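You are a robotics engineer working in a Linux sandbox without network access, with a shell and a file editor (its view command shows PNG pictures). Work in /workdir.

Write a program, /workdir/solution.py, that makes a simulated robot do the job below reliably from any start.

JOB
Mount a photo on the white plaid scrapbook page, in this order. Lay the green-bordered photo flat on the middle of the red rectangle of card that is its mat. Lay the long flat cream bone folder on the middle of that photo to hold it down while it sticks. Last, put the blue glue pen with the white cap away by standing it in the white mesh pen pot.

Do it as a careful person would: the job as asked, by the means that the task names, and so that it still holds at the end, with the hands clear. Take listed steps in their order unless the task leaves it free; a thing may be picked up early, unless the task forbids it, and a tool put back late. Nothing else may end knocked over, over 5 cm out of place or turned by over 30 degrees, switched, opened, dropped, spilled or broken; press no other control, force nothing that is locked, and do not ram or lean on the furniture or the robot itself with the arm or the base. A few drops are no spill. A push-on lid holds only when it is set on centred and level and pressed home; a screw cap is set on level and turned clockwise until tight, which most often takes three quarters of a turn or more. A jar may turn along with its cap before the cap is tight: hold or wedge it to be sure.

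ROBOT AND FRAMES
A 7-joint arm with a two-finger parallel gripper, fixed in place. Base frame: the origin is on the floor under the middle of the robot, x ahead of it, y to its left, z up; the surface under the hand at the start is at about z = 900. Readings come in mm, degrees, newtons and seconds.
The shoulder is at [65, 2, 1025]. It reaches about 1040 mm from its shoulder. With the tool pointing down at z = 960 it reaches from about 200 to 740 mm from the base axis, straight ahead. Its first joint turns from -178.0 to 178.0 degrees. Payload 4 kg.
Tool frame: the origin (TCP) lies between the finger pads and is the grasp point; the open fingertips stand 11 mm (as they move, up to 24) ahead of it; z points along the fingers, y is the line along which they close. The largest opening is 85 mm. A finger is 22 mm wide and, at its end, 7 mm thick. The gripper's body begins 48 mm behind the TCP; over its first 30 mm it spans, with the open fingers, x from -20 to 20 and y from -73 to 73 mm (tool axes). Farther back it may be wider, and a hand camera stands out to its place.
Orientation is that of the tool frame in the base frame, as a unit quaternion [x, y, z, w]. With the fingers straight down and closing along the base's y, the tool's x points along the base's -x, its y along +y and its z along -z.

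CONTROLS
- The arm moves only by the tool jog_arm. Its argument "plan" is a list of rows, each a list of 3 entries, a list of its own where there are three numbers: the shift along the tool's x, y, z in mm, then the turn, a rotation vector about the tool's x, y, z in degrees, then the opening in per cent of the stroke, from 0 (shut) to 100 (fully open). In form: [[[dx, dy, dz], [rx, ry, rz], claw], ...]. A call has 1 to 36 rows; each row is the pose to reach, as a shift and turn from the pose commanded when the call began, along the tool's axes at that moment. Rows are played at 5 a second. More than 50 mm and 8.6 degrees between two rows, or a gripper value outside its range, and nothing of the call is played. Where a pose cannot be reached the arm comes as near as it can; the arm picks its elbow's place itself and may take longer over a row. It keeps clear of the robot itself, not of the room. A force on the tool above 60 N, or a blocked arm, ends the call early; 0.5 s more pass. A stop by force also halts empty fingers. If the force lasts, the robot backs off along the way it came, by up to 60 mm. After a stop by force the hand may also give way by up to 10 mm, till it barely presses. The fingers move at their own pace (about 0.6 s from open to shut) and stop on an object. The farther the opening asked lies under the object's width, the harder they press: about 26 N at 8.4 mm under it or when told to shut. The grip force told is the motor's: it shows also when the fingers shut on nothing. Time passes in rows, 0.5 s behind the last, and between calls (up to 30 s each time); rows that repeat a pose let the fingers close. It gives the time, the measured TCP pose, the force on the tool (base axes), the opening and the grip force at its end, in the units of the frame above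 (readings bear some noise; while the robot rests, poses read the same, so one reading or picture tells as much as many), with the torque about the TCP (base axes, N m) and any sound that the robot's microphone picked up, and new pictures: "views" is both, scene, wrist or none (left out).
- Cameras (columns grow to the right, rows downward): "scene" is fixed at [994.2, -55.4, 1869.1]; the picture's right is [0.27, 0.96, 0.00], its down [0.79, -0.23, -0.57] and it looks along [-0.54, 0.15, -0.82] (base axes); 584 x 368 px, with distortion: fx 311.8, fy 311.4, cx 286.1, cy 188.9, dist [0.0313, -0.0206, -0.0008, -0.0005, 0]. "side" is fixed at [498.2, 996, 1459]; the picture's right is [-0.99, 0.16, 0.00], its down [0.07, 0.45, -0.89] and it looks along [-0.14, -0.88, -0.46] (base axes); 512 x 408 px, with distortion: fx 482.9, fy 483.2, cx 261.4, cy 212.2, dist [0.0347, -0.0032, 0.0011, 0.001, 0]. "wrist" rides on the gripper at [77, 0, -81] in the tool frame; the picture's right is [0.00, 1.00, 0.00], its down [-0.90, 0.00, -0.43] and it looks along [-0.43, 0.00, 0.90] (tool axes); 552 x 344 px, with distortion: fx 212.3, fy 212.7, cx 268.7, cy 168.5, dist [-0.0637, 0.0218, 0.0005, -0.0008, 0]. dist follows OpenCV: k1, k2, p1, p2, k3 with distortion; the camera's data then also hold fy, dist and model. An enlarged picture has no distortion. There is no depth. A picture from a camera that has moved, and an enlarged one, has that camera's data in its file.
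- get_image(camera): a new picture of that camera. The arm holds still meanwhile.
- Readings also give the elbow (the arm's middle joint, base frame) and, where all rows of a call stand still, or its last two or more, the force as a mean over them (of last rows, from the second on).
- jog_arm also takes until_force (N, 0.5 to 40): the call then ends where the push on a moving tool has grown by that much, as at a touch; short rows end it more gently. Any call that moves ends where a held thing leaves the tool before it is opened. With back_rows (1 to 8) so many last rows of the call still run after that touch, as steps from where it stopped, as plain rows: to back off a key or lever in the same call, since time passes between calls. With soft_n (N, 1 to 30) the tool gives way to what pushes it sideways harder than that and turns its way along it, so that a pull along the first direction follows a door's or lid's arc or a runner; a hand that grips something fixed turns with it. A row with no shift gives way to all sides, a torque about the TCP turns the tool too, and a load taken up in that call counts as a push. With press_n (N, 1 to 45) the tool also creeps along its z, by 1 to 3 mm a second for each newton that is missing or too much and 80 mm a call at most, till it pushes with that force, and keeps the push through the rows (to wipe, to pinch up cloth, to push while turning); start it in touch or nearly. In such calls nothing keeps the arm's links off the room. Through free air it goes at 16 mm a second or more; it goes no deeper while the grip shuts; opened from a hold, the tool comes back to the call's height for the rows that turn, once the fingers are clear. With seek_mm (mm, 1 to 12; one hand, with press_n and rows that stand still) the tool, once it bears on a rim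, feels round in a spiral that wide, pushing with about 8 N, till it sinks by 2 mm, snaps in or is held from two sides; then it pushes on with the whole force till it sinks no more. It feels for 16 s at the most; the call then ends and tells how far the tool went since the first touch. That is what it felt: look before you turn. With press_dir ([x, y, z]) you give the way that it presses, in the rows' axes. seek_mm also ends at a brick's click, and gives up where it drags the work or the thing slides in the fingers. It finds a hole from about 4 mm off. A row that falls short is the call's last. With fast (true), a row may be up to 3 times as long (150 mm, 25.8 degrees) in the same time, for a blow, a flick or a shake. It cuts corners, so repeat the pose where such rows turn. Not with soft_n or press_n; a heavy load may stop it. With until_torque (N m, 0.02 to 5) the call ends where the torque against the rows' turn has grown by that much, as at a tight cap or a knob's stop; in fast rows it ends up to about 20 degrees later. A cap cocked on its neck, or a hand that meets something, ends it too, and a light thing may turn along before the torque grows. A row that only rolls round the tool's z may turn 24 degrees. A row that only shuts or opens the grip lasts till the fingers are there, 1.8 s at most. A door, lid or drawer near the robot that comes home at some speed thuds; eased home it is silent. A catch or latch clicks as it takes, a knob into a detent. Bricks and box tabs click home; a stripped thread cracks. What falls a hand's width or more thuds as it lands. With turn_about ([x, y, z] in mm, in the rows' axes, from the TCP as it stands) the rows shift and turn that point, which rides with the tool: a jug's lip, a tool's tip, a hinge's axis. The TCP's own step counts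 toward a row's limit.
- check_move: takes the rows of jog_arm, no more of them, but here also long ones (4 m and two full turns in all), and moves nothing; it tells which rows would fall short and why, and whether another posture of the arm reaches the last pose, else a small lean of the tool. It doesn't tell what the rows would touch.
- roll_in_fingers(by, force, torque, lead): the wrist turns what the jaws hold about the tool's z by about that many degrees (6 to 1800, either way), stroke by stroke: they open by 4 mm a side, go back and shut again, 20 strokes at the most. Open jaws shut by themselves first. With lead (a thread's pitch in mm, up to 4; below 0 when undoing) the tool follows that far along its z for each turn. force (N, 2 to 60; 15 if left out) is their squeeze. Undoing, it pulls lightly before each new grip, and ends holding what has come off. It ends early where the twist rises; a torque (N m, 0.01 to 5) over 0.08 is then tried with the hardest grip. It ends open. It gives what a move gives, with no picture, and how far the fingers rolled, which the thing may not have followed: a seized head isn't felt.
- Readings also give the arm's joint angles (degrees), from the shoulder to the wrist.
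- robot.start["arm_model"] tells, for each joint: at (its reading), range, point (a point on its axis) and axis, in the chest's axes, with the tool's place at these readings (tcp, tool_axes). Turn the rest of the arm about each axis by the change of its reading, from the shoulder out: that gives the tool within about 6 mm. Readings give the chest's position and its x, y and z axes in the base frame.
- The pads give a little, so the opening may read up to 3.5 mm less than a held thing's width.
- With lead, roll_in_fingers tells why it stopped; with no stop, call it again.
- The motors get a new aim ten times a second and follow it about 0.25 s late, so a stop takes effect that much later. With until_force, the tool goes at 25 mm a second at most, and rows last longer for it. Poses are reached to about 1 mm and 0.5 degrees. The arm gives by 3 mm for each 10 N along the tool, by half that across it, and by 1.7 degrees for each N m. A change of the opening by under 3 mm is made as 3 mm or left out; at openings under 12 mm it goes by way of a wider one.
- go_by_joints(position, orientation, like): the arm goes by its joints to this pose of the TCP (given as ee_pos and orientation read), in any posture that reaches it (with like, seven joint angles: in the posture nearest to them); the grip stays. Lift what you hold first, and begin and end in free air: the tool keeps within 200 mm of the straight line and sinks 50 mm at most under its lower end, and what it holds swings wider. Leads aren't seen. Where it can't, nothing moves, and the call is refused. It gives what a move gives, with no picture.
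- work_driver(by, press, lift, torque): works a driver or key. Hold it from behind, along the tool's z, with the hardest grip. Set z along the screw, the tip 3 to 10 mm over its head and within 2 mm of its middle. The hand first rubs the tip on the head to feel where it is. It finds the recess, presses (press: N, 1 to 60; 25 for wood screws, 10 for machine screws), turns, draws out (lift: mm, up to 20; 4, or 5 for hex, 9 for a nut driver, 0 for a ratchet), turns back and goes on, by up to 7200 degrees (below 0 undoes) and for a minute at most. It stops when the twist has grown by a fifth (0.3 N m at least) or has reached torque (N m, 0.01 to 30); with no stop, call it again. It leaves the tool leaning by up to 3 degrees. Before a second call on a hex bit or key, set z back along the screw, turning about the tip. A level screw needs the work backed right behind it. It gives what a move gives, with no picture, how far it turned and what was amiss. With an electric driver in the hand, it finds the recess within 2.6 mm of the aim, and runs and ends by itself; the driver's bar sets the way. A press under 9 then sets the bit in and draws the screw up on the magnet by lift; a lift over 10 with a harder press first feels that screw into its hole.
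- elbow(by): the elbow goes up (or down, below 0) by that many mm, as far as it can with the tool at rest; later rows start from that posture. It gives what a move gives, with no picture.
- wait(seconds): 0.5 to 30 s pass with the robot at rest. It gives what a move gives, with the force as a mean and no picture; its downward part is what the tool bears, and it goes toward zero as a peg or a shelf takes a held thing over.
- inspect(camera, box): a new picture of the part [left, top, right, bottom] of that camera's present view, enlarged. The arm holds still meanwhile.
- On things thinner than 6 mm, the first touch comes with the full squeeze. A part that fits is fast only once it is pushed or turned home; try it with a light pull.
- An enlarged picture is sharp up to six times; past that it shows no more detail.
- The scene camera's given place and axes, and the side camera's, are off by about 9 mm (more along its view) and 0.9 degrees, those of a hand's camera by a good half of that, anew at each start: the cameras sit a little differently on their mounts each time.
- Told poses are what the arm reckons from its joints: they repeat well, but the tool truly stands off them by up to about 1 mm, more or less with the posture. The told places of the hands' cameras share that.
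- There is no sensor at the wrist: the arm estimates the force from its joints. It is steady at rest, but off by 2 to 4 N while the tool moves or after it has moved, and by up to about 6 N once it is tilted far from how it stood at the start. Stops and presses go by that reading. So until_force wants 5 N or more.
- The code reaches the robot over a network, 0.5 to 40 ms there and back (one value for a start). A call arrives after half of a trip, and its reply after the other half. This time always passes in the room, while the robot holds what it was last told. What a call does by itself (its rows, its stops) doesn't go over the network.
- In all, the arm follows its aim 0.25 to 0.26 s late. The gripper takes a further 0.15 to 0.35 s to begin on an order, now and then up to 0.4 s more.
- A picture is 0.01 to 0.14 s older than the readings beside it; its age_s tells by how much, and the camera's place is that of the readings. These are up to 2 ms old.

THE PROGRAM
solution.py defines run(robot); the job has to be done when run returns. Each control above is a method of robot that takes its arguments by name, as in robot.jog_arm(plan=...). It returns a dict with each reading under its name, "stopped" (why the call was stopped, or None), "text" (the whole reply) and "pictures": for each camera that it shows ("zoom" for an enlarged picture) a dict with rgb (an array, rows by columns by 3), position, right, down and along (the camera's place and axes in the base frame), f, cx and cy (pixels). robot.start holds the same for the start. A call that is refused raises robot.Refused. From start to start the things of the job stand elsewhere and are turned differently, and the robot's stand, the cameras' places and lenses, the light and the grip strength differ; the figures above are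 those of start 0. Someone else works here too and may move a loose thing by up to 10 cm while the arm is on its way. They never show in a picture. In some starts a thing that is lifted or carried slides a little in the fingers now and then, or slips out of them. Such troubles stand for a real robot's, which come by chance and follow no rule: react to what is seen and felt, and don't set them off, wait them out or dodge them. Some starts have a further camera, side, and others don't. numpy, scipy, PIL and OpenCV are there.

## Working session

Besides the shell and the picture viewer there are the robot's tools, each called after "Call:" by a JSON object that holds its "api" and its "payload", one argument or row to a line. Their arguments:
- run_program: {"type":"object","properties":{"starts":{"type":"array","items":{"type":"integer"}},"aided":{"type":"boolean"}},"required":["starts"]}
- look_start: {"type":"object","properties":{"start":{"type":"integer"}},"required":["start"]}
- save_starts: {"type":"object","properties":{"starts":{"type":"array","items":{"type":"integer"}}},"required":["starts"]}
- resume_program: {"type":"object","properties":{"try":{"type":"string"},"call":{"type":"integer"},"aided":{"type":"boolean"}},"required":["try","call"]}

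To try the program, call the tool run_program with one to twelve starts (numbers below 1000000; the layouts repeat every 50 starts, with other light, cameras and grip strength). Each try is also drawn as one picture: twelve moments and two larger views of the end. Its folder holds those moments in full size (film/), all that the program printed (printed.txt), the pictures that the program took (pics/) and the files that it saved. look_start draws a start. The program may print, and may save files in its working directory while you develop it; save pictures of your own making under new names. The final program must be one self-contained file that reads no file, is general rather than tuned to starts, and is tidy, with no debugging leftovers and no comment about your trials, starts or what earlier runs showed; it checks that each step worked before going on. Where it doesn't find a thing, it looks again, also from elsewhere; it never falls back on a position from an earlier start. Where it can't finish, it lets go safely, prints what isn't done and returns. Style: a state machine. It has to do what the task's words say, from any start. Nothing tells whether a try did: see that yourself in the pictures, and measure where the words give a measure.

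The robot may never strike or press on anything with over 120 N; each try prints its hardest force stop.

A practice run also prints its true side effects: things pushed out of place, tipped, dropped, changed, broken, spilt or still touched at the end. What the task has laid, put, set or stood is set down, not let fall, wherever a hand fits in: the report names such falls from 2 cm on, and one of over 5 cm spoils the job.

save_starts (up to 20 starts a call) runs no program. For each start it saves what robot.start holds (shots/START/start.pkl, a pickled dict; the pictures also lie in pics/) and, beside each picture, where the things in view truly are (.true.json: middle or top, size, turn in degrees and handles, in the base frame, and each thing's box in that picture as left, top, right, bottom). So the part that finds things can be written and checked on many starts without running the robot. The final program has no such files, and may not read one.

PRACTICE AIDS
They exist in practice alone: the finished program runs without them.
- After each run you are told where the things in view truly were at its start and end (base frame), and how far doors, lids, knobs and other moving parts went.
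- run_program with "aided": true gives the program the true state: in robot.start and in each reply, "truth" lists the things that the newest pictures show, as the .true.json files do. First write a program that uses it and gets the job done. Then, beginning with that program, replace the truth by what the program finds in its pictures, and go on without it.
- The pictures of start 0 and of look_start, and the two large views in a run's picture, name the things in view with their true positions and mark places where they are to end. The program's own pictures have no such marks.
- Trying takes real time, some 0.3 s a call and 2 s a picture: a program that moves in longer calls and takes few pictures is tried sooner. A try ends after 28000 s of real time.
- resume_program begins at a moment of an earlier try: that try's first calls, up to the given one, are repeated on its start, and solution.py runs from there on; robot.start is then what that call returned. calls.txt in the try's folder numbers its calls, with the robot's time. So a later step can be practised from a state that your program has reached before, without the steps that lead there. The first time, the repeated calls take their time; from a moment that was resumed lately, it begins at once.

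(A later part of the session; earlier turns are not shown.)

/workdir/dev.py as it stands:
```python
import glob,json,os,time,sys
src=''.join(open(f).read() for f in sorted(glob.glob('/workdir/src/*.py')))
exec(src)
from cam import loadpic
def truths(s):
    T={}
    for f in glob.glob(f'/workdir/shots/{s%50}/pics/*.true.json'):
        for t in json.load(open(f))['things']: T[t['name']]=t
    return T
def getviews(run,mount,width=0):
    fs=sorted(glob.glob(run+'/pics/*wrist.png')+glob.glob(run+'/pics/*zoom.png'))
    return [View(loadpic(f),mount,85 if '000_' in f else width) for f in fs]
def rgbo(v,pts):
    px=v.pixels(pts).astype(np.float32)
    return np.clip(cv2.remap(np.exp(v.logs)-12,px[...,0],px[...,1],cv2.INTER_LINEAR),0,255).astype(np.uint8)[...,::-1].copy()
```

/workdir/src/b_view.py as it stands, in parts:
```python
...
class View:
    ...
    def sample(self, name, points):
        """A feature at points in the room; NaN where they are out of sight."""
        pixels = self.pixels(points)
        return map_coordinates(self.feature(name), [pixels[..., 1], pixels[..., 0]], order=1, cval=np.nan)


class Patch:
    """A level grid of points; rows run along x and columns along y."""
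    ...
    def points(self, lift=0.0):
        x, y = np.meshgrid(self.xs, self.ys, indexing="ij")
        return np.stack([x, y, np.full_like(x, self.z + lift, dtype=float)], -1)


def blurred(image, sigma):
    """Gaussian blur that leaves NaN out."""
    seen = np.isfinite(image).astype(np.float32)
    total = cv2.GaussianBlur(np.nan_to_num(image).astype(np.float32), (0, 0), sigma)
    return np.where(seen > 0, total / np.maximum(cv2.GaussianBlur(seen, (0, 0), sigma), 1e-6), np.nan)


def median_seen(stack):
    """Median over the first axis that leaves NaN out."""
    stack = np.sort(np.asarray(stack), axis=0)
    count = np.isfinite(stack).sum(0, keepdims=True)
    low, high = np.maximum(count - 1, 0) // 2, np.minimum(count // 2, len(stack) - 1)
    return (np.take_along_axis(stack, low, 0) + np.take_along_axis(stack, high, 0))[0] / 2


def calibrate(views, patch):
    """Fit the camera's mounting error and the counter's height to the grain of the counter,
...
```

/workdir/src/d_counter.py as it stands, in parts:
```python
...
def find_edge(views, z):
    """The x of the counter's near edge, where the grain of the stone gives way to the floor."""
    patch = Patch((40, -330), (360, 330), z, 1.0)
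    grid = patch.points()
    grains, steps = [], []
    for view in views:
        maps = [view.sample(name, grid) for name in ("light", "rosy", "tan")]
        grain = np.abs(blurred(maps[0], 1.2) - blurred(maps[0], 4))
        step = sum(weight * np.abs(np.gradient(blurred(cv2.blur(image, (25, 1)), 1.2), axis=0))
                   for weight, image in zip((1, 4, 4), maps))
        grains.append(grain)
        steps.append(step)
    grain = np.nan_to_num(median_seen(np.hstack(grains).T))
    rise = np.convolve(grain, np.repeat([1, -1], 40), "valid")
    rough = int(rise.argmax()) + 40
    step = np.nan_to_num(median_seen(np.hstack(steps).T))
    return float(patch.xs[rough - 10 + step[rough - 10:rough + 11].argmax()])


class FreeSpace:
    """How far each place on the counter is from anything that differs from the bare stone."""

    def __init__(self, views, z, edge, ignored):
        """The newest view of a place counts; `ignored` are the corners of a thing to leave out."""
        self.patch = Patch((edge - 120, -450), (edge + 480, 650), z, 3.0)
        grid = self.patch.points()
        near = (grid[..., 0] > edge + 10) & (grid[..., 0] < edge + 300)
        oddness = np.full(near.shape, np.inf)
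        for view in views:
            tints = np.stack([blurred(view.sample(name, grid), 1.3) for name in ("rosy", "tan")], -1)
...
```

View /workdir/v/a.png

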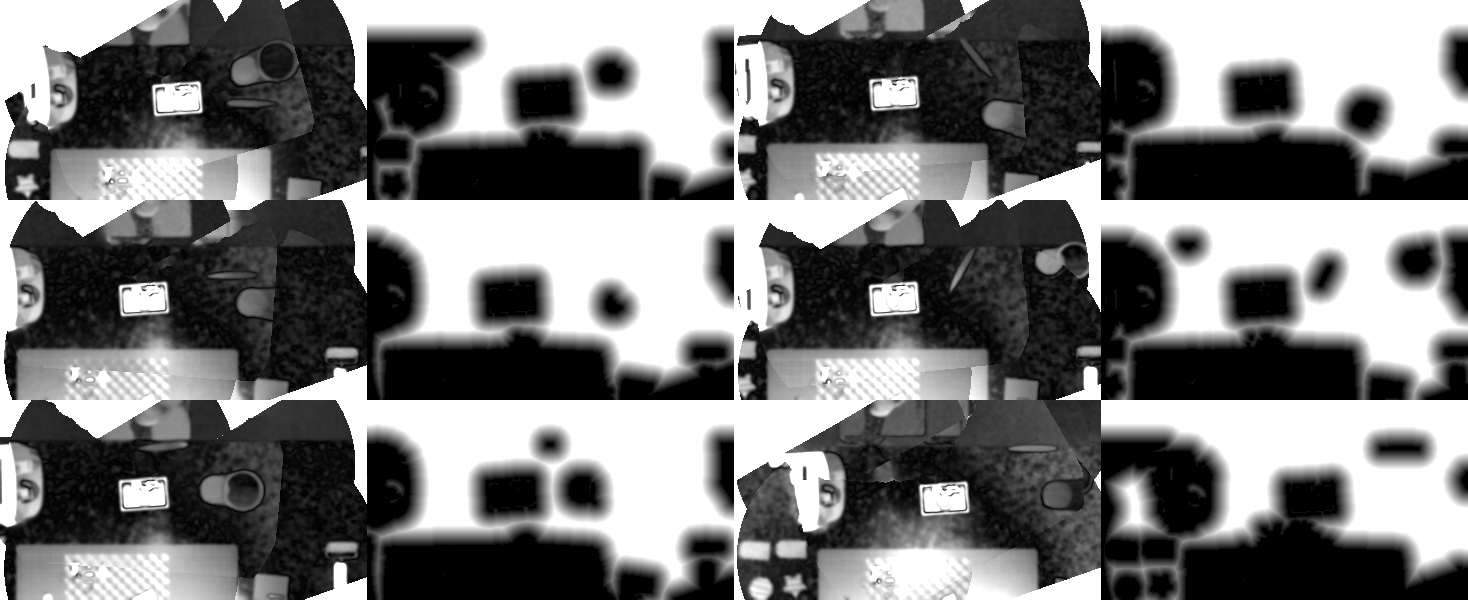

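```bash
cd /workdir; cat > t3.py <<'E'
from dev import *
ims=[]
for s in [1,4,10]:
    m=np.zeros(6); V=getviews(f'runs/008_start{s}',m); T=truths(s)
    r=calibrate(V[:5],Patch((150,-450),(620,650),900,1.5)); m[:]=r[0]; z=r[1]
    e=T['green matted photo']['centre'][0]-170
    P=Patch((e-30,-330),(e+30,400),z,1.0); G=P.points()
    for i in (0,1,2,7,9):
        im=rgbo(V[i],G); im[30,::12]=(0,0,255); ims.append(im); 
    print(s,m.round(2),z,[V[i].told_place.round() for i in (0,1,2,7,9)])
cv2.imwrite('v/a.png',cv2.resize(np.vstack(ims),None,fx=1.5,fy=1.5))
E
python t3.py
```

```text
1 [-1.38 -2.37 11.73 -0.19  0.03  0.25] 897.7221662766393 [array([ 297.,   42., 1270.]), array([ 233.,  -98., 1281.]), array([ 233.,  263., 1281.]), array([ 300.,   75., 1196.]), array([ 319.,  286., 1196.])]
4 [ -4.03   2.12 -11.82  -0.12   0.46  -0.03] 899.7132412083229 [array([ 254., -179., 1295.]), array([ 234.,  -98., 1281.]), array([ 234.,  262., 1281.]), array([ 300.,  -18., 1196.]), array([ 256.,   58., 1193.])]
10 [ 2.970e+00  1.860e+00 -1.433e+01 -1.000e-02 -9.000e-02 -8.000e-02] 900.3405884136354 [array([  83.,  340., 1268.]), array([ 233.,  -98., 1279.]), array([ 234.,  262., 1280.]), array([ 351.,  170., 1194.]), array([ 213.,  421., 1194.])]
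```

View /workdir/v/a.png

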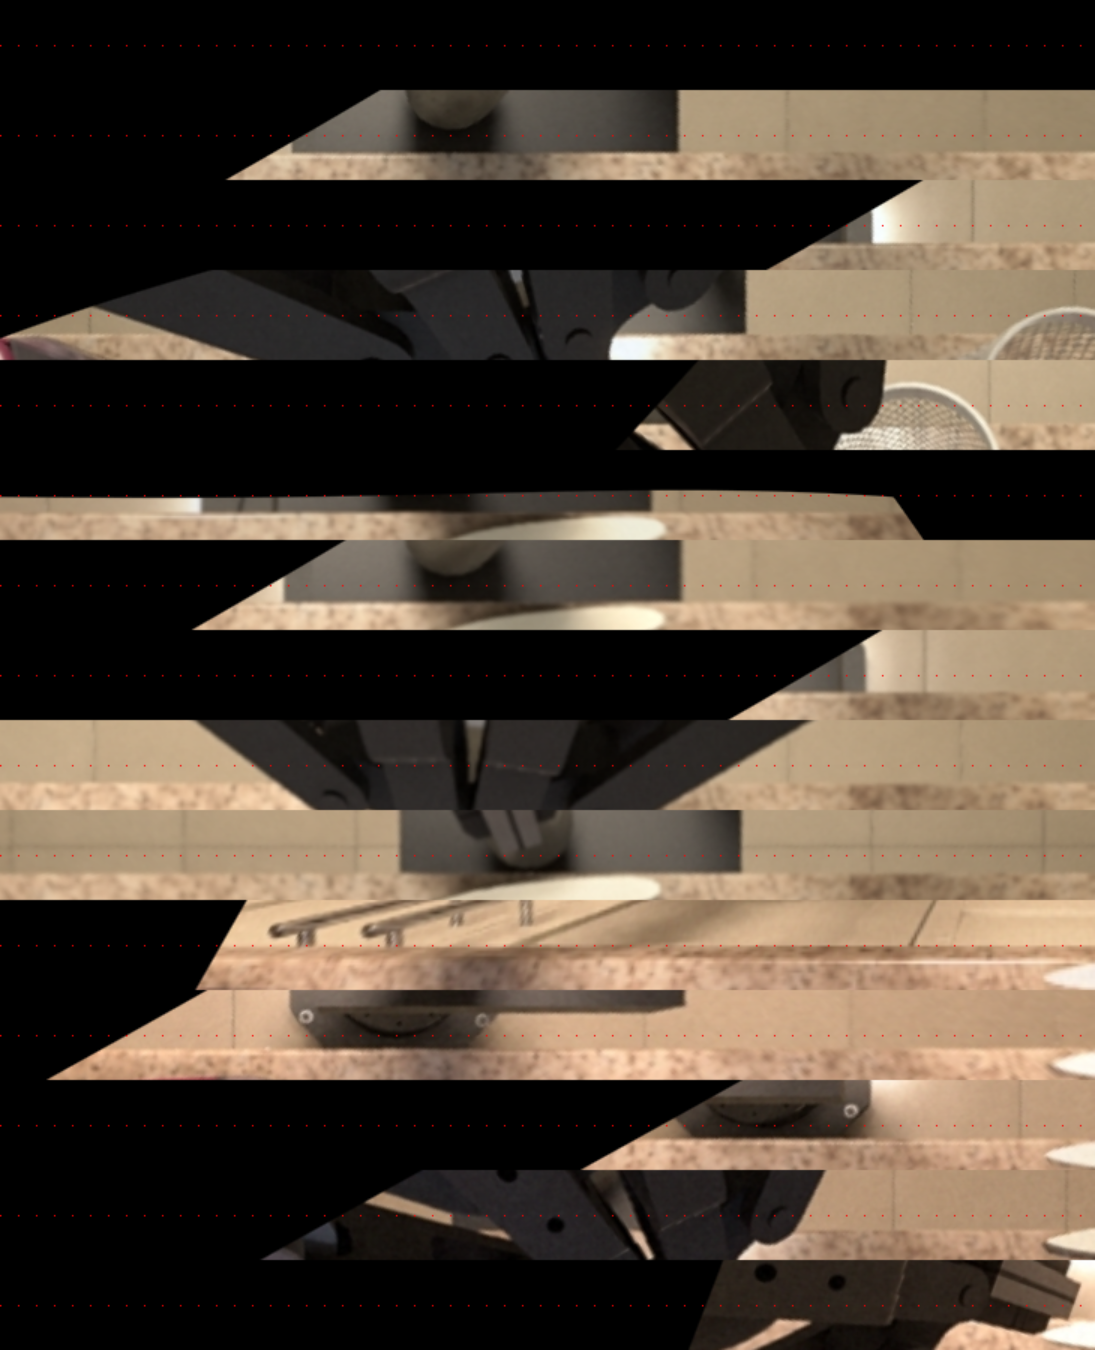

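```bash
cd /workdir
python - <<'E'
s=open('/workdir/src/d_counter.py').read()
a=s.index('    grain = np.nan_to_num(median_seen(np.hstack(grains).T))'); b=s.index('\n\nclass FreeSpace')
s=s[:a]+'''    grain, step = (np.nan_to_num(median_seen(np.hstack(rows).T)) for rows in (grains, steps))
    rise = np.convolve(np.pad(grain, 50, "edge"), np.repeat([1, 0, -1], (40, 21, 40)), "valid")
    return float(patch.xs[(step * rise).argmax()])
'''+s[b:]
s=s.replace("    return float(patch.xs[(step * rise).argmax()])","    DBG.append((grain,step,rise))\n    return float(patch.xs[(step * rise).argmax()])")
open('/workdir/src/d_counter.py','w').write(s)
E
cat > t3.py <<'E'
from dev import *
import dev
dev.DBG=DBG=[]
for s in [1,2,4,5,7,10]:
    m=np.zeros(6); V=getviews(f'runs/008_start{s}',m); T=truths(s)
    r=calibrate(V[:5],Patch((150,-450),(620,650),900,1.5)); m[:]=r[0]; z=r[1]
    e=find_edge(V[1:5],z); print(s,e,T['green matted photo']['centre'][0]-160)
im=np.full((900,1280,3),255,np.uint8)
for k,(g,st,r) in enumerate(DBG):
    for a,c in ((g,(255,0,0)),(st,(0,0,255)),(r,(0,160,0))):
        pts=np.column_stack([np.arange(len(a))*4,150*k+145-140*np.clip(a/a.max(),0,1)]).astype(np.int32); cv2.polylines(im,[pts],False,c)
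cv2.imwrite('v/a.png',im)
E
python t3.py
```

```text
1 283.0 160.0
2 311.0 210.0
4 354.0 160.0
5 322.0 210.0
7 247.0 160.0
10 237.0 210.0
```

View /workdir/v/a.png

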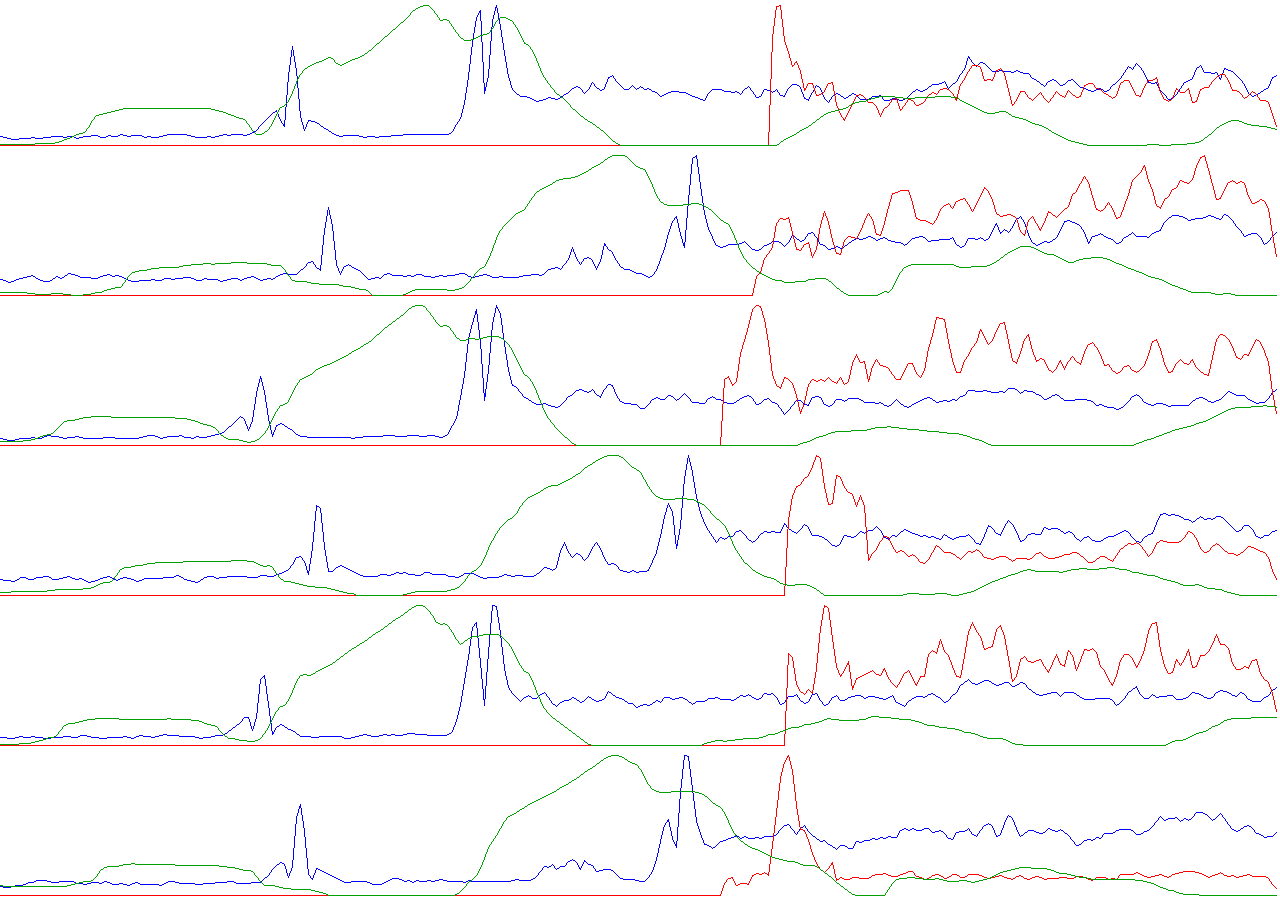

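```bash
cd /workdir; python - <<'E'
s=open('/workdir/src/d_counter.py').read()
a=s.index('    patch = Patch((40, -330)'); b=s.index('\n\nclass FreeSpace')
s=s[:a]+'''    patch = Patch((60, -400), (400, 500), z, 1.0)
    lights = [blurred(view.sample("light", patch.points()), 0.8) for view in views]
    grain = np.nan_to_num(median_seen(np.hstack([np.abs(light[:, 4:] - light[:, :-4]) for light in lights]).T))
    rises = [np.convolve(np.pad(grain, span, "edge"), np.repeat([1, 0, -1], (span, 1, span)), "valid")
             for span in (30, 5)]
    DBG.append((grain,*rises))
    return float(patch.xs[(np.maximum(rises[0], 0) * rises[1]).argmax()])
'''+s[b:]
open('/workdir/src/d_counter.py','w').write(s)
E
python t3.py; sed -i '/DBG.append/d' src/d_counter.py
```

```text
1 162.0 160.0
2 213.0 210.0
4 162.0 160.0
5 211.0 210.0
7 161.0 160.0
10 208.0 210.0
```

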